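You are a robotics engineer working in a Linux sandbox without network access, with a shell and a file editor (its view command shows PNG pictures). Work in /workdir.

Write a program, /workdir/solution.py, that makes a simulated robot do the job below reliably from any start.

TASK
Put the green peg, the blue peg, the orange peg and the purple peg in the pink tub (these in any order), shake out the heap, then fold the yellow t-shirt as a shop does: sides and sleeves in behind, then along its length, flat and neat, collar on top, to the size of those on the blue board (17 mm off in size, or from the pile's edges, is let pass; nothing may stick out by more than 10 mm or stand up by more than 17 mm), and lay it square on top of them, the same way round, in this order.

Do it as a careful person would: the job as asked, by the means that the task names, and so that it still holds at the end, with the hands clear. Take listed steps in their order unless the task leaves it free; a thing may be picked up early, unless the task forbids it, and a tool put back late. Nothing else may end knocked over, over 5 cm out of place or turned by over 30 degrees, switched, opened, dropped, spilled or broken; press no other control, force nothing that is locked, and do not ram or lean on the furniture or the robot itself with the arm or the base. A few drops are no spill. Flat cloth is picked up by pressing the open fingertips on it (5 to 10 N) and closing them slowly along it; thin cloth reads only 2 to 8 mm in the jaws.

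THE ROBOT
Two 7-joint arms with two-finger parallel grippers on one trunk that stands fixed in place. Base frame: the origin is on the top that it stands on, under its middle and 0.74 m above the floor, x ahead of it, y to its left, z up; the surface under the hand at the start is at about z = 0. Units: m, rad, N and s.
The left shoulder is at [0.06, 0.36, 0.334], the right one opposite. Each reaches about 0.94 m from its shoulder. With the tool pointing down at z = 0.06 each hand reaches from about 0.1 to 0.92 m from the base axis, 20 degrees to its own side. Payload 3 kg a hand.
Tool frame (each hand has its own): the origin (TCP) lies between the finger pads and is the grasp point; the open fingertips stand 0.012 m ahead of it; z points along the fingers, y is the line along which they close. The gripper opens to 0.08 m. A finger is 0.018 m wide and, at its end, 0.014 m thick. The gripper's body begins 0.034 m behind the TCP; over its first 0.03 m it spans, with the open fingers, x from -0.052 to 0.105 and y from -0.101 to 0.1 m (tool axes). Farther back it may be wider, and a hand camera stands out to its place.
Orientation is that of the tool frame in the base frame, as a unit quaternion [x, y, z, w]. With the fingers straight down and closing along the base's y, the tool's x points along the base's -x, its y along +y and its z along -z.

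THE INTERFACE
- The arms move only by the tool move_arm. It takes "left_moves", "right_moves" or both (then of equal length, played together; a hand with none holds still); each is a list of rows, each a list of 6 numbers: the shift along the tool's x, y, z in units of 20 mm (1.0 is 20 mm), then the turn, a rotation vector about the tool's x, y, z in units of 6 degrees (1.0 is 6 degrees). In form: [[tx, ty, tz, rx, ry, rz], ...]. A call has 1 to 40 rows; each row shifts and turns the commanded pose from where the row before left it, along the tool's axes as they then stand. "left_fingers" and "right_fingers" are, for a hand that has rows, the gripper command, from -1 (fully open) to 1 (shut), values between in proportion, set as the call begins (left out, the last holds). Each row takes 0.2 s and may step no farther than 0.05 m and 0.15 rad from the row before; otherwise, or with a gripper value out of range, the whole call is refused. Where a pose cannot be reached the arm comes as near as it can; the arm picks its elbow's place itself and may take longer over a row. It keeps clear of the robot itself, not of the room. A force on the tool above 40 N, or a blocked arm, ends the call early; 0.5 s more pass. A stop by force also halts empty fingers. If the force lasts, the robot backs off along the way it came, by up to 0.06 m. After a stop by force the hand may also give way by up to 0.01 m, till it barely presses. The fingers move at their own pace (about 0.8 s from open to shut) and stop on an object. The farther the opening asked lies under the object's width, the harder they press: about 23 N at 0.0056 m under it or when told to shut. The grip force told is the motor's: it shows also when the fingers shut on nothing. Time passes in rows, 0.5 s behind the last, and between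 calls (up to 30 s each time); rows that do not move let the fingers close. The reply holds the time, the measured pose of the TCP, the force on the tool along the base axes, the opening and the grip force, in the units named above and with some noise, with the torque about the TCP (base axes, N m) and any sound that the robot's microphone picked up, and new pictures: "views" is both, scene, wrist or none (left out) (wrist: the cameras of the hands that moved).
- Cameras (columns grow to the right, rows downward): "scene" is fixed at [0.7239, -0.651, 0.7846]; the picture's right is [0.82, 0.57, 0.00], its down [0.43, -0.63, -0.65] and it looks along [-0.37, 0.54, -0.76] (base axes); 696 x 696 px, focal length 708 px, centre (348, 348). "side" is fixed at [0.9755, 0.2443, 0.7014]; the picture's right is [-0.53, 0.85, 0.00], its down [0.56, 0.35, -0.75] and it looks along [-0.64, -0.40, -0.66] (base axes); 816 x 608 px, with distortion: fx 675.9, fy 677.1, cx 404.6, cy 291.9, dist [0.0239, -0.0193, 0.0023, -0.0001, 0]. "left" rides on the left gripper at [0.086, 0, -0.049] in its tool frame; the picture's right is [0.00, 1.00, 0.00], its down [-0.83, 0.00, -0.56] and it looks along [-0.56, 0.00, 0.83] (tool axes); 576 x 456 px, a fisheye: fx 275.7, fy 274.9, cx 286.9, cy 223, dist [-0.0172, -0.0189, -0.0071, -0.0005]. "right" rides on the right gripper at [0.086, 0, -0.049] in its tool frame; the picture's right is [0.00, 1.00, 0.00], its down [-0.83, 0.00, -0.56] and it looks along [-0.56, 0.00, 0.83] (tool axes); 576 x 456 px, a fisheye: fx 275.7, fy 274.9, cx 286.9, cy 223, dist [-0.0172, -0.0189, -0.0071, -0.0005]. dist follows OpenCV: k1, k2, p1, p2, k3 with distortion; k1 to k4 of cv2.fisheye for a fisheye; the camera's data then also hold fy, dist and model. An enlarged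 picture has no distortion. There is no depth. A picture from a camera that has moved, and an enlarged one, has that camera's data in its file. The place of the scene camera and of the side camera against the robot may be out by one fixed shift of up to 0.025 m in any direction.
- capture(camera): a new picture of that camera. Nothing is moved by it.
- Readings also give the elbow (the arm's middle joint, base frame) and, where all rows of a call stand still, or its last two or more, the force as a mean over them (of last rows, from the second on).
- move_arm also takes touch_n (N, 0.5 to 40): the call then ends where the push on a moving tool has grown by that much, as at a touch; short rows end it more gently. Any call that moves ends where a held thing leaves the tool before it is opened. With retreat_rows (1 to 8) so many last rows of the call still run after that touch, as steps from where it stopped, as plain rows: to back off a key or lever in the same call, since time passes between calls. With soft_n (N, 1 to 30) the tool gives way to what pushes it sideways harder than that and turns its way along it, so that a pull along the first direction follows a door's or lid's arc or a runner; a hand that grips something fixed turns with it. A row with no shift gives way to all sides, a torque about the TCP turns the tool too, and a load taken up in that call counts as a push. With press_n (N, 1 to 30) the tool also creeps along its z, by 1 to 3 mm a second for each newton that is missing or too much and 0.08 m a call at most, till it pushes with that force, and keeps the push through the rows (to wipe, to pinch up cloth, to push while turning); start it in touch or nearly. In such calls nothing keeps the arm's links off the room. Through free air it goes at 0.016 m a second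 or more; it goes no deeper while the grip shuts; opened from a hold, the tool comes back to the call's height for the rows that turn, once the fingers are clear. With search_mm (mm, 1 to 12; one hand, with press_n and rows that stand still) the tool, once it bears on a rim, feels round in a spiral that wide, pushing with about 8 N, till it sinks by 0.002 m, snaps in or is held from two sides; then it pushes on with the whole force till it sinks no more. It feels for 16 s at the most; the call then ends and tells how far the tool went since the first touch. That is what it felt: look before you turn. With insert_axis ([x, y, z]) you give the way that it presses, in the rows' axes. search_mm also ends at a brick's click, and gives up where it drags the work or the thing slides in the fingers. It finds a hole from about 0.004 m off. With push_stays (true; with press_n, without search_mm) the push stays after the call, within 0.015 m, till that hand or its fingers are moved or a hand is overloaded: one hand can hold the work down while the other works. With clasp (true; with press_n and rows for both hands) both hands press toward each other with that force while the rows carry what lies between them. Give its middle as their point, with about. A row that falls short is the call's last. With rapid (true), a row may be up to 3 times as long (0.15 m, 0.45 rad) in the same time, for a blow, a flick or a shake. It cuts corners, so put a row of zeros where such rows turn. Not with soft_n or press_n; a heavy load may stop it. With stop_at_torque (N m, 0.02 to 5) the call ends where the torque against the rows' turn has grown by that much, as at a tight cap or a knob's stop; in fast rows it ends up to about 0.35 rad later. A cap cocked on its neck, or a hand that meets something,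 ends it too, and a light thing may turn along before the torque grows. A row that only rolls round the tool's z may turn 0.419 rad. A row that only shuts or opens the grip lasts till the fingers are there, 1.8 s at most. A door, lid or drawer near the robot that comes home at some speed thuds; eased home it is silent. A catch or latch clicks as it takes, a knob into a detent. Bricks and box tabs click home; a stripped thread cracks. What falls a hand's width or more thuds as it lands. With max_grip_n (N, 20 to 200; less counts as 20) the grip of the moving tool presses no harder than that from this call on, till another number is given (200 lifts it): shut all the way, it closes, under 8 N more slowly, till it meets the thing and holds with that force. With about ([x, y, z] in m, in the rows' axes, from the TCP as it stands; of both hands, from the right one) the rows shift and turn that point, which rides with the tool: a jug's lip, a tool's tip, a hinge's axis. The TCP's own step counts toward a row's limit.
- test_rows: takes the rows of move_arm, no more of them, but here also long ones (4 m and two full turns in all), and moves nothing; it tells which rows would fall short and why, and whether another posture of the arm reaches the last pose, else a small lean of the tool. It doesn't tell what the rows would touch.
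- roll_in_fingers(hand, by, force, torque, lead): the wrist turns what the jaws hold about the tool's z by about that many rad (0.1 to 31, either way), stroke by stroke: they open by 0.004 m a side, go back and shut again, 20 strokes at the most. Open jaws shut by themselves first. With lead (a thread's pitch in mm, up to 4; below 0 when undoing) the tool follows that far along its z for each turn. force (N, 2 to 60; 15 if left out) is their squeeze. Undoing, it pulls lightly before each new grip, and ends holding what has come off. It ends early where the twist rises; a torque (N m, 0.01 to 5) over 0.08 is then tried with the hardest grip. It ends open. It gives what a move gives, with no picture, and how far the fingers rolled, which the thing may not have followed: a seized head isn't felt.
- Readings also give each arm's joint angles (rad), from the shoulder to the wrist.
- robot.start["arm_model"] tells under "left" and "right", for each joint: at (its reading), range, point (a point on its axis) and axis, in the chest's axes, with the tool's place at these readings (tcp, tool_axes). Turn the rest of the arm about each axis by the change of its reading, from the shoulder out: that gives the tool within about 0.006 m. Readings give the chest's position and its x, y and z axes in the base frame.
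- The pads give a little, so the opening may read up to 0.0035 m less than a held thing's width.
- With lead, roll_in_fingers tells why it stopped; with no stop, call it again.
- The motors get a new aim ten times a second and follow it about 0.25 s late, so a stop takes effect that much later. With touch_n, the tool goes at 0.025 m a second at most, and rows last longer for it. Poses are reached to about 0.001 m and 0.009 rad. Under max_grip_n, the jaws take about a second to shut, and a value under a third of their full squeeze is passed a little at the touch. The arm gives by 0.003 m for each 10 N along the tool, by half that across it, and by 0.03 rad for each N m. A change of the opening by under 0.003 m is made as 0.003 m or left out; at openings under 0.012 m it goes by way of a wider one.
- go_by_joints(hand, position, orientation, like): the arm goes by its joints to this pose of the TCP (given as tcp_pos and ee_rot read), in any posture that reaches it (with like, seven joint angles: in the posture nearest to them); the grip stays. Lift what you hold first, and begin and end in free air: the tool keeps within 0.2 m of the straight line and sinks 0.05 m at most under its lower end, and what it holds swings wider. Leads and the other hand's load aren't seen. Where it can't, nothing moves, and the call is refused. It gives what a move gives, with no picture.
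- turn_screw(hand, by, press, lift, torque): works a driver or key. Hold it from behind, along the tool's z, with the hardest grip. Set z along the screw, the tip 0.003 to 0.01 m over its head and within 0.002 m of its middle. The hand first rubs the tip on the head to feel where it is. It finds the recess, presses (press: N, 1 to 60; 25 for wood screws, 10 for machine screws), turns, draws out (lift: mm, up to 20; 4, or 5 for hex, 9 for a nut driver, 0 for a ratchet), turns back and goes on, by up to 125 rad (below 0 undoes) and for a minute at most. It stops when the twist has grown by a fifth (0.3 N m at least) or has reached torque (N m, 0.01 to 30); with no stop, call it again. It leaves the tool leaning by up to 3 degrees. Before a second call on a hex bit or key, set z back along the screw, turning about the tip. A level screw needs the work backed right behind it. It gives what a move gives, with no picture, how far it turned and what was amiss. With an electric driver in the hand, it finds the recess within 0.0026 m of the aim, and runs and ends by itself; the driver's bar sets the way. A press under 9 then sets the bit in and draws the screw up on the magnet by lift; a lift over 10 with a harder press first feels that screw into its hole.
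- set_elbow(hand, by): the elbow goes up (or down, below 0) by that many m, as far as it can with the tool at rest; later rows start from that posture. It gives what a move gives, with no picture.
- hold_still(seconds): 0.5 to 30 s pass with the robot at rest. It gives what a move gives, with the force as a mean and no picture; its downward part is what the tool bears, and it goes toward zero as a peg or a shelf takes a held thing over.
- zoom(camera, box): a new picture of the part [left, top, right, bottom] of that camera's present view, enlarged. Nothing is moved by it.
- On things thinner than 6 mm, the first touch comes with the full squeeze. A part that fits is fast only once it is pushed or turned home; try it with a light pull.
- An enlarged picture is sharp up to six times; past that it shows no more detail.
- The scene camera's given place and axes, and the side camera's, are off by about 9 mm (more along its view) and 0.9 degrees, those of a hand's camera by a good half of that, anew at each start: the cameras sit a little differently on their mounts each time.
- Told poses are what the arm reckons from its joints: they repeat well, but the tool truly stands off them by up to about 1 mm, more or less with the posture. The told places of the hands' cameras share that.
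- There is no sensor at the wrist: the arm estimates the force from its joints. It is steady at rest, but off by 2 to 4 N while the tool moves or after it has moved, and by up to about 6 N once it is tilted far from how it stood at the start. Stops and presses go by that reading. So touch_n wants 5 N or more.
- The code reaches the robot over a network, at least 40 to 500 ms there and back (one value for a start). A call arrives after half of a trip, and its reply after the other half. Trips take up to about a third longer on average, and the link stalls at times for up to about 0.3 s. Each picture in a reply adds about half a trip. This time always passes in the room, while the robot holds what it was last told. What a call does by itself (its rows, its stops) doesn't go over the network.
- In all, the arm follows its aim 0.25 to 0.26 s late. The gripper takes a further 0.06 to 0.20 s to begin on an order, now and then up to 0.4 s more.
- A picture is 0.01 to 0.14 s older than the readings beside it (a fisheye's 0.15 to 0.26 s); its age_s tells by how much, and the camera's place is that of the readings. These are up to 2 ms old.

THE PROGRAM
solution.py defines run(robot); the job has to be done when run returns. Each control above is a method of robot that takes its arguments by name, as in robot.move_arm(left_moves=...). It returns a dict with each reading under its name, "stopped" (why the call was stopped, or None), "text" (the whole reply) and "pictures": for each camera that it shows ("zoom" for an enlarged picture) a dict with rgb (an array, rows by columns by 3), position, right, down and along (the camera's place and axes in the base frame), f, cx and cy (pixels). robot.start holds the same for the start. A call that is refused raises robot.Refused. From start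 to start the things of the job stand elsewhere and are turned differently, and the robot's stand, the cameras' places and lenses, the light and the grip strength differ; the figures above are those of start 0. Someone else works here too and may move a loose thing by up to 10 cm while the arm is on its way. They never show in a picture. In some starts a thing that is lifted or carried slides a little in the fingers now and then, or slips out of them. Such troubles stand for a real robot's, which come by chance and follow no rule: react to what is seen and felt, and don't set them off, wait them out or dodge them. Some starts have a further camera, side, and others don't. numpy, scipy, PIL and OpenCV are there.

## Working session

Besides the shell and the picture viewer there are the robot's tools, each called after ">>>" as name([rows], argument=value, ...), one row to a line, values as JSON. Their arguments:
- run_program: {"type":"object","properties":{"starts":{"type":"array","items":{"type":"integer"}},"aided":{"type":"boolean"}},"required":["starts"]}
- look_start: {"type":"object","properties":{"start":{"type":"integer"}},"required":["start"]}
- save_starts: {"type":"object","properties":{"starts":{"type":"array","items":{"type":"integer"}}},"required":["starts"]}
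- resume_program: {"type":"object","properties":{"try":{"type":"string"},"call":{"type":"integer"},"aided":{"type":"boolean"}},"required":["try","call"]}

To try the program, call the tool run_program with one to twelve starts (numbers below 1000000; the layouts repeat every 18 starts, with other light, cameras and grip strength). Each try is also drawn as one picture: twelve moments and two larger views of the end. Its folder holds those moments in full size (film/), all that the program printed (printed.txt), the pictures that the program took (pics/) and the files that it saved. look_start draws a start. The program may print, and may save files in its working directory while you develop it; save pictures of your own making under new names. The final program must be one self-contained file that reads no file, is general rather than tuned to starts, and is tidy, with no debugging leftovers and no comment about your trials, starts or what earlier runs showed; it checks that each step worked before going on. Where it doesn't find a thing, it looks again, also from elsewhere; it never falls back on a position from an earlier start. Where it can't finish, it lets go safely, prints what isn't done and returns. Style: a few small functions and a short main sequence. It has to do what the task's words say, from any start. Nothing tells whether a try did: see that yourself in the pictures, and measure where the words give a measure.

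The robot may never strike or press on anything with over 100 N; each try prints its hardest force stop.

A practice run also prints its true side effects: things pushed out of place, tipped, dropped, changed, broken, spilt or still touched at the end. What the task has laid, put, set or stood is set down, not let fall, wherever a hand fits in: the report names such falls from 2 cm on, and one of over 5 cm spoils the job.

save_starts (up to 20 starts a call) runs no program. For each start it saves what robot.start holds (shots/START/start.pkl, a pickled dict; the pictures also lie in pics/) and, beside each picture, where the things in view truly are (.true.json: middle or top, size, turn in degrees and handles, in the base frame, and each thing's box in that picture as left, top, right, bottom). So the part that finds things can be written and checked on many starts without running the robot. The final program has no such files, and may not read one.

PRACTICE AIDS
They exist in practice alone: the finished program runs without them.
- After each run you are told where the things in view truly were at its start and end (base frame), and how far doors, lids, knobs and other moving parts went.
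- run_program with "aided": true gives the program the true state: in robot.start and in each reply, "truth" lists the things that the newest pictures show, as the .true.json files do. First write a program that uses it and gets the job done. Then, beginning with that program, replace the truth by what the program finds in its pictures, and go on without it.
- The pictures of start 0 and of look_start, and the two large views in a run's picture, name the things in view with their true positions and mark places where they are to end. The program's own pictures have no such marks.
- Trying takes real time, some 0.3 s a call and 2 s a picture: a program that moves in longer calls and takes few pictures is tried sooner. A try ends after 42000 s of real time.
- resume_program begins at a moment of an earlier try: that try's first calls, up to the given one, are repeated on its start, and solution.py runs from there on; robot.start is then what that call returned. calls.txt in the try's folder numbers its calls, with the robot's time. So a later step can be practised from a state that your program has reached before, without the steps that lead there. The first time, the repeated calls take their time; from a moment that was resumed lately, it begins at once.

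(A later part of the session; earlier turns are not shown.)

```bash
cd /workdir; cat src/p1_core.py src/p4_work.py
```

```text
"""Put four pegs in a tub, shake out a t-shirt, fold it and lay it on a pile.

A pose is [x, y, z, yaw, pitch, roll] (m, degrees). With no pitch or roll the fingers point down and close along
yaw + 90, and the hand's camera looks toward yaw; a positive pitch raises the camera's side.
"""
import copy
import itertools
import re
from collections import namedtuple
from contextlib import suppress

import cv2
import numpy as np
from scipy import ndimage
from scipy.optimize import least_squares
from scipy.spatial.transform import Rotation

HANDS = ("left", "right")
SIDES = {"left": 1, "right": -1}
SHOULDER = {"left": np.array([0.06, 0.36, 0.334]), "right": np.array([0.06, -0.36, 0.334])}
WRIST_MIDDLE = {"left": -47, "right": 45}  # yaw, from the arm's bearing, in the middle of the last joint's range
PARK = {"left": np.array([0.3, 0.66, 0.32, 0, 0, 0]), "right": np.array([0.38, -0.58, 0.32, 15, 0, 0])}
DOWN = Rotation.from_quat([0, 1, 0, 0])
LENS = np.array([0.086, 0, -0.049])
TRAVEL_Z = 0.15
FOLDED = 0.228  # the least distance of a wrist from its shoulder, unless the elbow swings aside
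BOTH_HANDS = 0.915  # the farthest from either shoulder that the two hands can lay a shirt
# Spheres (x, y, z, radius; tool frame) that enclose a gripper and its wrist.
HAND_SPHERES = np.array([[0, y, -0.066, 0.04] for y in (-0.07, -0.025, 0.025, 0.07)]
                        + [[0, 0, z, 0.055] for z in (-0.13, -0.19, -0.25)]
                        + [[0, y, -0.01, 0.025] for y in (-0.025, 0.025)]
                        + [[0.08, 0, -0.06, 0.035], [-0.028, 0, -0.055, 0.03], [-0.058, 0, -0.13, 0.04]])
# The mast and the arms' bases as upright posts with round tops: x, y, height, radius.
POSTS = np.array([[0, 0, 0.05, 0.055], [0, 0, 0.9, 0.03]]
                 + [[0.06, y, *size] for y in (0.36, -0.36) for size in ((0.1, 0.108), (0.36, 0.075))])
# Points on the underside of a gripper's body, camera and fingers.
UNDERSIDE = np.array([[x, y, -0.034] for x in (-0.022, 0.022) for y in np.linspace(-0.101, 0.101, 11)]
                     + [[x, y, -0.06] for x in (-0.032, 0.032) for y in np.linspace(-0.101, 0.101, 5)]
                     + [[x, y, -0.034] for x in (-0.052, 0.05, 0.08, 0.105) for y in (-0.022, 0.022)]
                     + [[x, y, 0.003] for x in (-0.009, 0.009) for y in (-0.028, 0, 0.028)])


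class Trouble(Exception):
    """A step did not go as planned."""


class OutOfReach(Trouble):
    """An arm fell short of where it was sent."""


# ---------------------------------------------------------------- geometry

def heading(degrees):
    return np.stack([np.cos(np.radians(degrees)), np.sin(np.radians(degrees))], -1)


def bearing(vector):
    return np.degrees(np.arctan2(vector[..., 1], vector[..., 0]))


def wrap(degrees):
    return (degrees + 180) % 360 - 180


def near(yaw, other):
    """The same line as yaw, counted nearest to another bearing."""
    return other + wrap(2 * (yaw - other)) / 2


def norm(vectors):
    return np.linalg.norm(vectors, axis=-1)


def unit(vectors):
    return vectors / (norm(vectors)[..., None] + 1e-12)


def pose_at(xy, z, yaw=0.0, pitch=0.0, roll=0.0):
    return np.array([xy[0], xy[1], z, yaw, pitch, roll], float)


def raised(pose, z):
    return pose_at(pose, z, *pose[3:])


def rotation(poses):
    return Rotation.from_euler("ZYX", poses[..., 3:], degrees=True) * DOWN


def on_tool(poses, points):
    """Base coordinates of points that ride with the tool, for each pose."""
    return poses[:, None, :3] + np.einsum("nij,kj->nki", rotation(poses).as_matrix(), points)


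def wrist_turn(hand, poses):
    """How far the last joint stands from the middle of its range."""
    return poses[..., 3] - bearing(poses[..., :2] - SHOULDER[hand][:2]) - WRIST_MIDDLE[hand]


def arm_joints(hand, poses):
    """With the elbow up: the wrist's centre and the elbow, from the shoulder, and the last joint's turn."""
    frames = rotation(poses).as_matrix()
    axis = frames[..., 2]
    flange = poses[:, :3] - 0.207 * axis - SHOULDER[hand]
    forearm = unit(flange * [1, 1, 0]) - [0, 0, 0.3]
    for _ in range(3):
        offset = unit(forearm - axis * np.sum(forearm * axis, 1, keepdims=True))
        wrist = flange - 0.088 * offset
        along = np.clip((norm(wrist) ** 2 - 0.0476) / (2 * norm(wrist)), -0.32, 0.32)[:, None]
        up = unit([0, 0, 1] - unit(wrist) * unit(wrist)[:, 2:])
        elbow = unit(wrist) * along + up * np.sqrt(0.3266 ** 2 - along ** 2)
        forearm = unit(wrist - elbow) + 0.1 * up
    turn = -bearing(-np.einsum("ni,nij->nj", offset, frames)[:, :2] * [1, -1]) - WRIST_MIDDLE[hand]
    return wrist, elbow, wrist_turn(hand, poses) + wrap(turn - wrist_turn(hand, poses))


def unwound(hand, pose):
    """The same pose with its yaw counted within the last joint's range."""
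    turn = arm_joints(hand, pose[None])[2][0]
    return pose + [0, 0, 0, wrap(turn) - turn, 0, 0]


def reach_margin(hand, poses, folded=FOLDED):
    """About how many metres the poses lie inside what the arm reaches."""
    wrist, _, turn = arm_joints(hand, poses)
    return np.min([norm(wrist) - folded, 0.7 - norm(wrist), (155 - abs(turn)) / 500, (78 - abs(poses[:, 4])) / 100], 0)


def arm_spheres(hand, poses):
    """Centres and radii of spheres round the hand and the forearm."""
    wrist, elbow = arm_joints(hand, poses)[:2]
    forearm = SHOULDER[hand] + wrist[:, None] + np.linspace(0, 1, 5)[:, None] * (elbow - wrist)[:, None]
    return (np.concatenate([on_tool(poses, HAND_SPHERES[:, :3]), forearm], 1),
            np.concatenate([HAND_SPHERES[:, 3], [0.075] * 5]))


def arms_apart(paths):
    """The distance between the two arms at each step of their paths."""
    (left, left_radii), (right, right_radii) = (arm_spheres(hand, paths[hand]) for hand in HANDS)
    squares = norm(left)[..., None] ** 2 + norm(right)[:, None] ** 2 - 2 * left @ right.swapaxes(1, 2)
    return (np.sqrt(abs(squares)) - left_radii[:, None] - right_radii).min((1, 2))


def body_margin(poses):
    """The distance of a gripper from the mast and from the arms' bases."""
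    centres = on_tool(poses, HAND_SPHERES[:, :3])[:, :, None]
    offsets = centres - np.concatenate([np.broadcast_to(POSTS[:, :2], centres.shape[:2] + (len(POSTS), 2)),
                                        np.minimum(centres[..., 2:], POSTS[:, 2:3])], -1)
    return (norm(offsets) - POSTS[:, 3] - HAND_SPHERES[:, 3:]).min((1, 2))


def part(ways, first, last=None):
    return {hand: way[first:last] for hand, way in ways.items()}


def interpolate(waypoints, step=0.048, turn=0.145):
    """Rows for each hand from its first waypoint through the others, the hands keeping time."""
    rows = {hand: [] for hand in waypoints}
    for legs in zip(*(zip(way[:-1], way[1:]) for way in waypoints.values())):
        need = max(max(norm(b[:3] - a[:3]) / step, np.radians(np.hypot(*(b - a)[4:]) + abs(b[3] - a[3])) / turn)
                   for a, b in legs)
        for hand, (a, b) in zip(waypoints, legs):
            rows[hand] += list(np.linspace(a, b, max(1, int(np.ceil(need))) + 1)[1:])
    return {hand: np.array(path) for hand, path in rows.items()}


def swing(hand, start, end):
    """Waypoints through free air: up, round the shoulder, and down."""
    a, b = (np.r_[norm(p[:2] - SHOULDER[hand][:2]), bearing(p[:2] - SHOULDER[hand][:2]), max(p[2], TRAVEL_Z), p[3:]]
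            for p in (start, end))
    arc = [pose_at(SHOULDER[hand][:2] + p[0] * heading(p[1]), *p[2:]) for p in np.linspace(a, b, 3)]
    return [start] + arc + [end]


def camera_at(hand, position, yaw, pitch=22):
    """The pose that puts the hand's camera at a position."""
    pose = pose_at(position, position[2], yaw, pitch)
    pose[:3] -= rotation(pose).apply(LENS)
    return unwound(hand, pose)


# ---------------------------------------------------------------- moving

class Arms:
    """The robot's two arms; every move is checked before and after."""

    def __init__(self, robot):
        self.robot, self.state, self.table, self.closed = robot, robot.start, None, set()

    def pose(self, hand):
        angles = (Rotation.from_quat(self.state[hand + "_ee_rot"]) * DOWN.inv()).as_euler("ZYX", degrees=True)
        return unwound(hand, np.r_[self.state[hand + "_tcp_pos"], angles])

    def opening(self, hand):
        return self.state[hand + "_finger_gap"]

    def clear(self, paths):
        """Whether the arms stay apart, or come no closer than at the ends of their paths."""
        count = len(next(iter(paths.values())))
        gaps = arms_apart({hand: np.vstack([self.pose(hand), paths.get(hand, [self.pose(hand)] * count)]) for hand in HANDS})
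        return gaps.min() > min(0.013, gaps[0], gaps[-1]) - 0.003

    def rows(self, paths):
        """Paths of poses as the robot's rows."""
        rows = {}
        for hand, path in paths.items():
            poses = np.vstack([self.pose(hand), path])
            turns = rotation(poses)
            shifts = turns[:-1].inv().apply(np.diff(poses[:, :3], axis=0)) / 0.02
            rows[hand + "_moves"] = np.c_[shifts, (turns[:-1].inv() * turns[1:]).as_rotvec(True) / 6].tolist()
        return rows

    def holds(self, hand):
        return hand in self.closed and self.opening(hand) > 0.0006

    def route(self, waypoints, step=0.048):
        """Rows through waypoints; they rise over things, and bulge where an arm would fold too tightly between them."""
        paths = interpolate({hand: [self.pose(hand), *way] for hand, way in waypoints.items()}, step)
        for hand, path in paths.items():
            least = min(FOLDED, *norm(arm_joints(hand, np.array([self.pose(hand), *waypoints[hand]]))[0]))
            cramp = (least - norm(arm_joints(hand, path)[0])).clip(0)
            path[:, :2] += 1.2 * cramp[:, None] * unit(path[:, :2] - SHOULDER[hand][:2])
            path[:, 2] -= self.table.headroom(path).clip(None, 0) if self.table else 0
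        return interpolate({hand: [self.pose(hand), *path] for hand, path in paths.items()}, 0.049, 0.148)

    def shortfall(self, waypoints):
        """About how far the arms would fall short of waypoints; nothing moves."""
        for step in (0.048, 0.06, 0.08, 0.12, 0.3):
            paths = interpolate({hand: [self.pose(hand), *way] for hand, way in waypoints.items()}, step, 3 * step)
            if all(len(path) <= 40 for path in paths.values()):
                break
        text = self.robot.test_rows(**self.rows(part(paths, 0, 40)))["text"]
        return sum(0.004 * rows.count(",") + float(metres) + 0.1 * float(radians) for rows, metres, radians
                   in re.findall(r"short: row ([\d, ]+).*?by ([\d.]+) m and ([\d.]+) rad", text))

    def raise_elbows(self, hands):
        for hand in hands:
            sag = SHOULDER[hand][2] + arm_joints(hand, self.pose(hand)[None])[1][0, 2] - self.state[hand + "_elbow"][2]
            if sag > 0.035:
                self.state = self.robot.set_elbow(hand=hand, by=float(sag + 0.02))

    def twisted(self, hand):
        return (np.abs(self.state[hand + "_joint angles"])[[2, 4]] > [0.7, 1.2]).any()

    def untwist(self, hand, goal):
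        """Take a hand through free air by its joints, into the plain posture with the elbow up."""
        side, out = SIDES[hand], bearing(goal[:2] - SHOULDER[hand][:2])
        like = np.radians([-side * out, -17, 0, 137, 0, 57, side * (goal[3] - out)])
        with suppress(self.robot.Refused):
            self.state = self.robot.go_by_joints(hand=hand, position=goal[:3].tolist(), like=like.tolist(),
                                                 orientation=rotation(goal).as_quat().tolist())

    def play(self, paths, opening=None, views="none", **options):
        """Run rows of poses, past any that are just out of reach; raise Trouble where the arms don't get there."""
        if opening is not None:
            self.closed = self.closed | set(paths) if opening == 0 else self.closed - set(paths)
        for _ in range(6):
            count = len(next(iter(paths.values())))
            fingers = {hand + "_fingers": float(np.clip(1 - opening / 0.04, -1, 1)) for hand in paths if opening is not None}
            try:
                self.state = self.robot.move_arm(**self.rows(part(paths, 0, 40)), **fingers, **options,
                                                 views=views if count <= 40 else "none")
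            except self.robot.Refused as refusal:
                raise Trouble(f"a move was refused: {refusal}")
            if self.state["stopped"]:
                if "touch_n" in options or opening == 0:
                    return
                raise Trouble(f"a move was stopped: {self.state['stopped']}")
            done = min([int(row) for row in re.findall(r"as far as the arm can: row (\d+)", self.state["text"])] + [count, 40])
            miss = max(norm(self.pose(hand)[:3] - path[done - 1, :3]) for hand, path in paths.items())
            if done == count and miss < 0.012:
                return
            if done == count or miss > 0.03:
                break
            self.raise_elbows(paths)
            paths = interpolate({hand: [self.pose(hand), *path[done:]] for hand, path in paths.items()}, 0.0499, 0.149)
        raise OutOfReach("a place is out of reach")

    def follow(self, waypoints, step=0.048, **options):
        self.play(self.route(waypoints, step), **options)

    def shut(self, hands, **options):
        """Shut the fingers and wait for their grip."""
        for _ in range(2):
            self.play({hand: np.tile(self.pose(hand), (3, 1)) for hand in hands}, opening=0, **options)
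            if all(self.state[hand + "_grip_force"] > 11 for hand in hands):
                return

    def rise(self, hand, z):
        """Raise a hand; where the other arm is in its way, it first backs off toward its own shoulder."""
        for back in (0, 0.04, 0.08):
            pose = self.pose(hand)
            aside = pose_at(pose[:2] + back * unit(SHOULDER[hand][:2] - pose[:2]), pose[2] + 0.02, *pose[3:])
            with suppress(OutOfReach):
                return self.follow({hand: [aside, raised(aside, z)]}) if pose[2] < z - 0.02 else None

    def travel(self, goals, **options):
        """Take empty hands through free air, together or else one after the other."""
        ways = {hand: swing(hand, self.pose(hand), goal) for hand, goal in goals.items()}
        for waits in [None, *ways]:
            timed = {hand: way if waits is None else [way[0]] * 4 + way if hand == waits else way + [way[-1]] * 4
                     for hand, way in ways.items()}
            paths = self.route({hand: way[1:] + [way[-1]] for hand, way in timed.items()})
            if self.clear(paths):
                return self.play(paths, **options)
        if all(goal is PARK[hand] for hand, goal in goals.items()):
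            raise Trouble("the arms are in each other's way")
        self.travel(PARK)
        paths = self.route({hand: swing(hand, self.pose(hand), goal)[1:] + [goal] for hand, goal in goals.items()})
        if not self.clear(paths):
            raise Trouble("the arms are in each other's way")
        self.play(paths, **options)


# ---------------------------------------------------------------- the workplace

Plan = namedtuple("Plan", "ways lack cost")
SURVEY = [{"left": ((0.36, 0.22, 0.70), 0, 18), "right": ((0.36, -0.30, 0.70), 0, 18)},
          {"left": ((0.42, 0.52, 0.50), 20, 22), "right": ((0.46, 0.00, 0.36), 30, 15)},
          {"left": ((0.46, 0.02, 0.36), -30, 15), "right": ((0.33, -0.46, 0.45), -20, 22)},
          {"left": ((0.62, 0.12, 0.42), -180, 20), "right": ((0.46, -0.50, 0.42), 90, 18)},
          {"left": ((0.44, 0.40, 0.45), -90, 12), "right": ((0.66, -0.16, 0.42), 180, 20)}]


def margins(table, paths, folded=FOLDED):
    """For each step of the hands' paths, how far it is from each thing that limits it."""
    limits = [(arms_apart(paths) - 0.008) / 3] if len(paths) == 2 else []
    for hand, poses in paths.items():
        limits += [reach_margin(hand, poses, folded), body_margin(poses), table.headroom(poses)]
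    return np.stack(limits, -1)


def crease_dip(poses, pinch):
    """How steeply the crease that a leaning hand has pinched hangs down away from it."""
    x, z = heading(pinch[4]) * np.sign(pinch[4])
    return -np.degrees(np.arcsin(rotation(poses).apply([x, 0, z])[:, 2]))


def tilted(table, ways, grasps, spare=0.005, folded=FOLDED, dips=()):
    """Tilt the waypoints as little and as smoothly as lets the arms reach them and keep clear.

    Grasps tells, by waypoint, how firmly its yaw, pitch and roll are held; dips, how steeply the left crease should hang."""
    poses = np.stack(list(ways.values()), 1)
    count, size = len(poses), 3 * len(ways)
    blend = np.array([np.interp(np.arange(0, count - 0.9, 0.5), range(count), row) for row in np.eye(count)]).T
    samples = np.einsum("sn,nhk->shk", blend, poses)
    held = np.tile([0.06, 0.025, 0.025], (count, len(ways)))
    for index, firmness in grasps.items():
        held[index] = np.ravel([np.broadcast_to(value, len(ways)) for value in firmness], "F")
    smooth = np.diff(np.eye(count), axis=0) * 0.004 / (0.015 + norm(np.diff(poses[:, 0, :3], axis=0)))[:, None]
    stiffness = np.vstack([np.diag(held.ravel()), np.kron(smooth, np.eye(size))])

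    def lacks(tilts, probes=np.zeros((1, size))):
        probed = np.tile(samples, (len(probes), 1, 1))
        probed[..., 3:] += (blend @ tilts.reshape(count, size) + probes[:, None]).reshape(len(probed), -1, 3)
        paths = dict(zip(ways, probed.swapaxes(0, 1)))
        short = 1000 * (spare - margins(table, paths, folded))
        if dips:
            short = np.c_[short, 0.5 * (np.tile(blend @ dips, len(probes)) - crease_dip(paths["left"], ways["left"][1]))]
        return short.clip(0).reshape(len(probes), len(blend), -1)

    def slopes(tilts):
        probed = lacks(tilts, 0.2 * np.eye(size + 1, size))
        return np.vstack([np.einsum("vsk,sn->sknv", (probed[:-1] - probed[-1]) / 0.2, blend).reshape(-1, tilts.size), stiffness])

    fit = least_squares(lambda tilts: np.r_[lacks(tilts).ravel(), stiffness @ tilts], np.zeros(count * size), slopes,
                        x_scale=15, ftol=1e-3, max_nfev=60)
    poses[..., 3:] += fit.x.reshape(count, -1, 3)
    lack = lacks(fit.x)[..., :-1 if dips else None].max() / 1000 - spare
    ways = dict(zip(ways, poses.swapaxes(0, 1)))
    between = min(body_margin(path).min() for path in interpolate(ways, 0.02).values())
    return Plan(ways, max(lack, -between - 0.005, 0), fit.cost)


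def fitted(table, ways, grasps, **limits):
    """Plans, the best first, for either way round of each hand on waypoints that fix only the line of closing."""
    turned = {}
    for hand, way in ways.items():
        both = [np.array(way), np.array(way) * [1, 1, 1, 1, -1, -1] + [0, 0, 0, 180, 0, 0]]
        both = [way - [0, 0, 0, 360 * np.round(wrist_turn(hand, way).mean() / 360), 0, 0] for way in both]
        turns = [abs(wrist_turn(hand, way)).max() for way in both]
        turned[hand] = [both[i] for i in np.argsort(turns) if turns[i] <= max(175, min(turns))]
    plans = [tilted(table, dict(zip(ways, choice)), grasps, **limits) for choice in itertools.product(*turned.values())]
    return sorted(plans, key=lambda plan: round(plan.cost))


def either_hand(table, way, grasps):
    """Plans for one hand or the other, the one with the most to spare first."""
    return sorted((plan for hand in HANDS for plan in fitted(table, {hand: way}, grasps)), key=lambda plan: (
        round(plan.cost), -min(reach_margin(hand, poses).min() for hand, poses in plan.ways.items())))


class Work:
    """The arms, the cameras, and what is known of the table."""

    def __init__(self, robot):
        self.robot, self.arms, self.eyes = robot, Arms(robot), Eyes()
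        self.pile, self.pushed_from, self.shortfalls = None, None, 0

    @property
    def table(self):
        return self.arms.table

    def survey(self, stations):
        """Pictures from both hands at each station."""
        views = []
        for station in stations:
            self.arms.travel({hand: camera_at(hand, *place) for hand, place in station.items()}, views="wrist")
            views += [self.eyes.view(self.arms.state, hand) for hand in HANDS]
        return views

    def go(self, goals, **options):
        """Take these hands to their goals, and the other one out of the way."""
        arms = self.arms
        try:
            arms.travel({**PARK, **goals}, **options)
        except OutOfReach:
            for hand in HANDS:
                arms.rise(hand, 0.25)
                if arms.pose(hand)[2] > 0.2:
                    arms.untwist(hand, PARK[hand])
            arms.travel({**PARK, **goals}, **options)

    def look(self, middle, half=0.3, z=0.5):
        """An enlarged picture from over a place."""
        stands = [(hand, camera_at(hand, np.r_[middle + 0.03 * heading(yaw), z], yaw))
                  for hand in sorted(HANDS, key=lambda hand: abs(norm(middle - SHOULDER[hand][:2]) - 0.45))
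                  for yaw in bearing(middle - SHOULDER[hand][:2]) + np.array([0, -30, 30, -60, 60, -90, 90])]
        hand, pose = max(stands, key=lambda stand: margins(self.table, {
            hand: pose[None] for hand, pose in [*PARK.items(), stand]}).min().clip(None, 0.02))
        self.go({hand: pose}, views="wrist")
        view = self.eyes.view(self.arms.state, hand)
        rim = view.pixels(np.c_[middle + half * heading(np.arange(0, 360, 15)), np.zeros(24)])
        rim = rim[rim[:, 0] > -99].clip(0, view.grey.shape[::-1])
        box = [*np.floor(rim.min(0)).astype(int).tolist(), *np.ceil(rim.max(0)).astype(int).tolist()]
        view = View(self.eyes, hand, self.robot.zoom(camera=hand, box=box)["pictures"]["zoom"], view.tool)
        for hand in filter(self.arms.twisted, HANDS):
            self.arms.untwist(hand, PARK[hand])
        return view

    def let_go(self):
        """Set what the hands hold down on a free place near by, open them, and raise them."""
        arms = self.arms
        held = {hand: arms.pose(hand) for hand in HANDS if arms.holds(hand)}
        with suppress(Trouble):
            if held and self.table and min(pose[2] for pose in held.values()) > 0.035:
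                middle, free = np.mean(list(held.values()), 0), TABLE[self.table.room > 0.7 * self.table.room.max()]
                shift, z = free[np.argmin(norm(free - middle[:2]))] - middle[:2], max(middle[2], TRAVEL_Z)
                over = {hand: pose_at(pose[:2] + shift, z, *pose[3:]) for hand, pose in held.items()}
                arms.follow({hand: [raised(held[hand], z), pose, raised(pose, 0.05)] for hand, pose in over.items()})
                arms.follow({hand: [raised(pose, 0.021)] for hand, pose in over.items()}, touch_n=8)
        for hand in held:
            with suppress(Trouble):
                arms.follow({hand: [arms.pose(hand)] * 3}, opening=0.035)
        for hand in HANDS:
            with suppress(Trouble):
                arms.rise(hand, TRAVEL_Z)

    def ready(self, plan, opening):
        """Go to a plan's beginning; gives how far the arms would fall short from there."""
        try:
            self.go({hand: way[0] for hand, way in plan.ways.items()}, opening=opening)
        except Trouble:
            return 1
        self.arms.raise_elbows(plan.ways)
        return self.arms.shortfall(plan.ways)

    def approach(self, plans, opening, leeway=0.002):
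        """Go to the beginning of the first plan that has room and is in reach, else of the nearest miss; gives its ways."""
        tight, tried = [], []
        for plan in plans:
            if plan.lack > leeway:
                tight.append(plan)
            elif len(tried) < 6:
                tried.append((self.ready(plan, opening), plan))
                if tried[-1][0] < 0.004:
                    return plan.ways
        for plan in sorted((plan for plan in tight if plan.lack < 0.025), key=lambda plan: plan.lack)[:3]:
            tried.append((self.ready(plan, opening), plan))
            if tried[-1][0] < 0.004:
                return plan.ways
        shortfall, plan = min(tried, key=lambda entry: entry[0], default=(1, None))
        if shortfall > 0.03 or plan is not tried[-1][1] and self.ready(plan, opening) > 0.03:
            raise Trouble("there is no room for the hands")
        return plan.ways
```

```bash
cd /workdir; sed -n 1,260p src/p6_cloth.py
```

```text
# ---------------------------------------------------------------- seeing the shirt

class Outline:
    """The shirt as it lies, measured along an axis from collar to hem and across it to the left."""

    def __init__(self, view, middle, yaw, z=0.005):
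        grid = grid_about(middle, 0.34, yaw)
        yellow = view.shows(grid, z, "yellow")
        found = blobs(opened(yellow == 1, 1), 1500)
        if not found:
            raise Trouble("the shirt isn't in sight")
        cloth = ndimage.binary_fill_holes(closed(found[0], 3))
        rim = cv2.dilate(np.pad(cloth, 2).astype("u1"), disc(2)) > 0
        self.whole = not np.isnan(np.pad(yellow, 2, constant_values=np.nan)[rim]).any()
        self.front_up = (opened(view.shows(grid, z, "blue", "board") == 1, 1) & cloth).sum() * CELL ** 2 > 0.001
        self.points = grid[cloth]
        self.middle = self.points.mean(0)
        self.turn_to(yaw)

    def turn_to(self, yaw):
        self.yaw, self.axes = yaw, heading(np.array([yaw, yaw + 90]))
        self.along, self.across = self.axes @ self.points.T

    def place(self, along, across):
        return np.array([along, across]) @ self.axes

    def ends(self, across, width=0.012):
        """Where the cloth begins and ends along the axis, on a line beside it."""
        band = self.along[abs(self.across - across) < width / 2]
        if len(band) == 0:
            raise Trouble("the shirt isn't as it was laid")
        return np.array([band.min(), band.max()])

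    def sides(self, first, last):
        """The right and left edges at each centimetre between two distances from the hem."""
        hem = np.percentile(self.along, 99.5)
        bands = [self.across[abs(hem - self.along - station) < 0.003] for station in np.arange(first, last, 0.01)]
        if min(map(len, bands)) == 0:
            raise Trouble("the shirt isn't as it was laid")
        return np.array([[band.min(), band.max()] for band in bands])

    def square_up(self, first, last, weights=(0.5, 0.5)):
        """Turn the axis along the side edges between two distances from the hem; gives the edges."""
        for _ in range(2):
            edge = self.sides(first, last) @ weights
            self.turn_to(self.yaw - np.degrees(np.arctan(np.polyfit(np.arange(len(edge)) * 0.01, edge, 1)[0])))
        return np.median(self.sides(first, last), 0)

    def hem(self, yaw):
        """The right and left corners of a square end that faces about toward yaw, or None."""
        for _ in range(3):
            right, left = (self.points[np.argmax(self.points @ heading(yaw + turn))] for turn in (-45, 45))
            span, yaw = norm(left - right), bearing(left - right) - 90
        along, across = heading(np.array([yaw, yaw + 90])) @ (self.points - (left + right) / 2).T
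        end = (along > -0.07) & (along < -0.01)
        filled = (end & (abs(across) < span / 2 - 0.01)).sum() * CELL ** 2 / (0.06 * (span - 0.02))
        square = filled > 0.9 and along.max() < 0.025 and abs(across[end]).max() < span / 2 + 0.03
        return (right, left) if square and 0.14 < span < 0.345 else None

    def tip(self, yaw, radius=0.035):
        """The middle of the cloth round its farthest point in a direction."""
        farthest = self.points[np.argmax(self.points @ heading(yaw))]
        return self.points[norm(self.points - farthest) < radius].mean(0)

    def long_axis(self):
        """The bearing of the shirt's long axis, toward the left arm."""
        yaw = bearing(np.linalg.eigh(np.cov(self.points.T))[1][:, 1])
        return near(yaw, bearing(SHOULDER["left"][:2] - self.middle) + 10)


def see_shirt(work, middle, yaw):
    """The shirt's outline from right over it; looks all over the table if it isn't near the middle given."""
    for _ in range(4):
        try:
            shirt = Outline(work.look(middle), middle, yaw)
            if shirt.whole and norm(shirt.middle - middle) < 0.12:
                return shirt
            middle = shirt.middle
        except Trouble:
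            middle = shirt_place(work.survey(SURVEY[2::-1]))
    raise Trouble("the shirt isn't in full view")


def see_pile(work):
    work.pile = Pile([work.look(work.pile.middle, 0.2, 0.42)], work.pile)
    work.table.set_pile(work.pile)
    return work.pile


def shirt_place(views):
    found = blobs(covered(views, TABLE, 0.02, "yellow"), 1000)
    if not found:
        raise Trouble("the shirt isn't in sight")
    return TABLE[found[0]].mean(0)


# ---------------------------------------------------------------- handling cloth

PINCH_Z = 0.0125
PINCH = {1: (2, 0.04, 20)}
ALL_LAYERS, WITH_SIDES = 0.0029, 0.0045  # the least opening on the shirt's front and back, and with its sides under them


def check_hold(arms, hands):
    if not all(arms.holds(hand) and arms.opening(hand) < 0.03 for hand in hands):
        raise Trouble("the cloth isn't in the fingers")


def pinching(point, yaw, pitch=0.0, roll=0.0):
    """Waypoints over a point of the cloth and on it."""
    return [pose_at(point, z, yaw, pitch, roll) for z in (0.1, PINCH_Z)]


def tip_rise(pose):
    """How much higher a pitched hand must be for its fingertips to go no deeper than an upright one's."""
    return heading(abs(pose[4])) @ [0.012, 0.009] - 0.012


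def nip(arms, poses, gap, thickness):
    """Press the open fingertips on the cloth and shut them; again, wider and harder, if layers are missed."""
    for hand, pose in poses.items():
        stiffer = np.interp(norm(pose[:2] - SHOULDER[hand][:2]), [0.3, 0.5], [0.001, 0])
        pose[2] += tip_rise(pose) + stiffer
    arms.follow({hand: [raised(pose, pose[2] + rise) for rise in (0.03, 0.012, 0.005, 0.002, 0)] for hand, pose in poses.items()})
    arms.shut(poses, max_grip_n=25)
    for more in (1, 2):
        thin = {hand: pose for hand, pose in poses.items() if arms.opening(hand) < thickness}
        if thin:
            arms.follow({hand: [pose] * 4 + [raised(pose, pose[2] - 0.001 * more)]
                         for hand, pose in thin.items()}, opening=gap + 0.008 * more)
            arms.shut(thin, max_grip_n=25)
    check_hold(arms, poses)


def pinch(work, plans, gap, thickness=0.0006):
    """Pinch the cloth as the first fit plan begins; gives the rest of its ways."""
    ways = work.approach(plans, gap)
    nip(work.arms, {hand: way[1].copy() for hand, way in ways.items()}, gap, thickness)
    return part(ways, 2)


def leaning(yaw, toward, lean):
    """Yaw, pitch and roll of a hand whose body leans toward a bearing."""
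    return np.r_[yaw, lean * heading(yaw - toward)]


def laying(end, travel, drop, yaw, z, lean=25.0, stroke=0.045):
    """Waypoints that lay cloth which hangs by drop so that the fingers finish at end, stroke it, and rise."""
    way = [pose_at(end - heading(travel) * (h - z), h, yaw) for h in np.linspace(drop, 0.06, 3 if drop > 0.2 else 2)]
    beyond, tilt = end + stroke * heading(travel), leaning(yaw, travel, lean)
    return way + [pose_at(end, z, *tilt), pose_at(beyond, z, *tilt), pose_at(beyond, 0.12, yaw)]


def lay_down(arms, ways, opening=0.016, step=0.04):
    """Follow the ways to the third last waypoint, open there, and stroke the held edge flat on the way out."""
    arms.follow(part(ways, 0, -2), step)
    arms.follow({hand: [way[-3]] * 2 + [*np.linspace(way[-3], way[-2], 5), way[-2] + [0, 0, 0.03, 0, 0, 0], way[-1]]
                 for hand, way in ways.items()}, opening=opening)


def shake(arms, yaw):
    """Flick what hangs between the hands to and fro."""
    offsets = [np.r_[out * heading(yaw), up, 0, 0, 0] for out, up in
               ((0.055, 0.045), (-0.045, 0), (0.055, 0.045), (-0.045, 0), (0.035, 0.04), (0, 0), (0, 0))]
    arms.play({hand: arms.pose(hand) + offsets for hand in HANDS}, rapid=True)
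    check_hold(arms, HANDS)


# ---------------------------------------------------------------- shaking out

Site = namedtuple("Site", "hem yaw middle")
# A t-shirt's rough outline, from the middle of its hem, and where the hands will work on it.
SHIRT = np.array([[along, side * across] for side in (1, -1) for along, across in
                  [(0, 0), (0, 0.08), (0, 0.156), (-0.06, 0.156), (-0.12, 0.156), (-0.18, 0.156), (-0.27, 0.2),
                   (-0.33, 0.2), (-0.39, 0.125), (-0.44, 0.055), (-0.15, 0.06), (-0.3, 0.08)]])
STANCES = [((-0.44, 0.14, 0.5), (-0.44, -0.14, 0.5)), ((0, 0.14, 0.02), (0, -0.14, 0.02)),
           ((0, 0.09, 0.02), (-0.395, 0.09, 0.02)), ((0, -0.09, 0.02), (-0.395, -0.09, 0.02))]


def choose_site(table):
    """The place with the most room for the flat shirt, in reach of both hands."""
    hems, best = TABLE[::3, ::3][table.room[::3, ::3] > 0.01], []
    for yaw in range(-10, 91, 5):
        axes = heading(np.array([yaw, yaw + 90]))
        score = table.read(table.room, hems[:, None] + SHIRT @ axes).min(1).clip(None, 0.06)
        top = np.argsort(-score)[:400]
        for stance in STANCES:
            poses = {hand: np.c_[hems[top] + place[:2] @ axes, np.tile([place[2], 0, 0, 0], (len(top), 1))]
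                     for hand, place in zip(HANDS, np.array(stance))}
            for hand, pose in poses.items():
                pose[:, 3] = bearing(pose[:, :2] - SHOULDER[hand][:2]) + WRIST_MIDDLE[hand]
                score[top] = np.min([score[top], reach_margin(hand, pose) + 0.03, norm(pose[:, :2]) - 0.15], 0)
            score[top] = np.minimum(score[top], arms_apart(poses) + 0.03)
        best.append((score[top].max(), yaw, hems[top[score[top].argmax()]]))
    _, yaw, hem = max(best, key=lambda entry: entry[0])
    return Site(hem, yaw, hem - 0.22 * heading(yaw))


def pull_out(work, heap, site):
    """Draw the heap's end toward the left hand; gives where the heap's middle then lies."""
    yaw = heap.long_axis()
    tip, tail = heap.tip(yaw), heap.tip(yaw + 180)
    ends = grid_about(tip, 0.3, cell=0.01).reshape(-1, 2)
    ends = ends[(abs(norm(ends - tip) - 0.24) < 0.02) & (norm(ends - tail) > min(0.35, norm(tip - tail) + 0.2))]
    score = [work.table.read(work.table.room, tip + (ends - tip) * share) - 0.05 for share in (0.5, 0.75, 1)]
    for hand in HANDS:
        out = norm(ends - SHOULDER[hand][:2])
        score += [0.76 - out, out - 0.27]
    end = ends[np.argmax(np.min(score, 0))]
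    drawn = yaw + wrap(bearing(end - heap.middle) - yaw)
    way = [*pinching(tip, yaw), pose_at(tip, 0.06, yaw), pose_at((tip + end) / 2, 0.12, (yaw + drawn) / 2),
           *laying(end, drawn, 0.06, drawn, 0.024, 0, 0.03)[1:]]
    lay_down(work.arms, pinch(work, either_hand(work.table, way, PINCH), 0.05), 0.04)
    return (end + tail) / 2


def two_ends(shirt):
    """For each hand, the end of the shirt on its side."""
    return {hand: shirt.tip(shirt.long_axis() + 90 - 90 * side) for hand, side in SIDES.items()}


def spread(work, drawn, site):
    """Lift the shirt by its two ends, stretch it, shake it, and lay it down toward the robot."""
    arms, ways, (along, across) = work.arms, {}, heading(np.array([site.yaw, site.yaw + 90]))
    start, yaw = site.yaw + 90 + wrap(drawn.long_axis() - site.yaw - 90), site.yaw + 90
    for (hand, side), tip in zip(SIDES.items(), two_ends(drawn).values()):
        held = site.hem - 0.13 * along + side * 0.165 * across
        ways[hand] = [*pinching(tip, start), pose_at(tip, 0.2, start),
                      pose_at(0.7 * tip + 0.3 * held, 0.42, 0.7 * start + 0.3 * yaw), pose_at(held, 0.42 - 0.015 * side, yaw),
                      *(pose_at(site.hem + out * along + side * wide * across, z, yaw) for out, wide, z in
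                        ((0, 0.23, 0.33 - 0.015 * side), (-0.17, 0.21, 0.17), (-0.33, 0.17, 0.04), (-0.33, 0.17, 0.04), (-0.33, 0.17, 0.13)))]
    ways = pinch(work, fitted(work.table, ways, PINCH), 0.05)
    arms.follow(part(ways, 0, 3))
    check_hold(arms, HANDS)
    arms.follow({hand: [way[2] + np.r_[SIDES[hand] * 0.05 * across, 0, 0, 0, 0]] for hand, way in ways.items()})
    arms.follow({hand: [way[2] + np.r_[SIDES[hand] * 0.085 * across, 0, 0, 0, 0]] for hand, way in ways.items()}, step=0.01, touch_n=5)
    span = (arms.pose("left") - arms.pose("right"))[:2] @ across - 0.015
    for hand, way in ways.items():
        out = SIDES[hand] * (way[2:, :2] - site.hem) @ across
        way[2:, :2] += np.outer(SIDES[hand] * (np.minimum(np.r_[span, out[1:]], span / 2) - out), across)
    arms.follow(part(ways, 2, 3))
    shake(arms, site.yaw)
    lay_down(arms, part(ways, 3), 0.05)
    return site.middle + 0.03 * along


def lay_flat(work, shirt, site):
    """Lift the shirt by its hem's corners, shake it, and lay it out with the collar toward the robot."""
    arms, ways, grips = work.arms, {}, {}
    right, left = shirt.hem(site.yaw)
    shirt.turn_to(site.yaw + wrap(bearing(left - right) - 90 - site.yaw))
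    for (hand, side), corner in zip(SIDES.items(), (left, right)):
        across = corner @ shirt.axes[1] - side * 0.016
        grips[hand] = shirt.place(shirt.ends(across)[1] - 0.005, across)
    span, along = norm(grips["left"] - grips["right"]) - 0.003, heading(site.yaw)
    for hand, side in SIDES.items():
        end = site.hem + side * heading(site.yaw + 90) * span / 2 - 0.026 * along
        ways[hand] = [*pinching(grips[hand], shirt.yaw + 90), pose_at(grips[hand] - 0.12 * shirt.axes[0], 0.25, shirt.yaw + 90),
```

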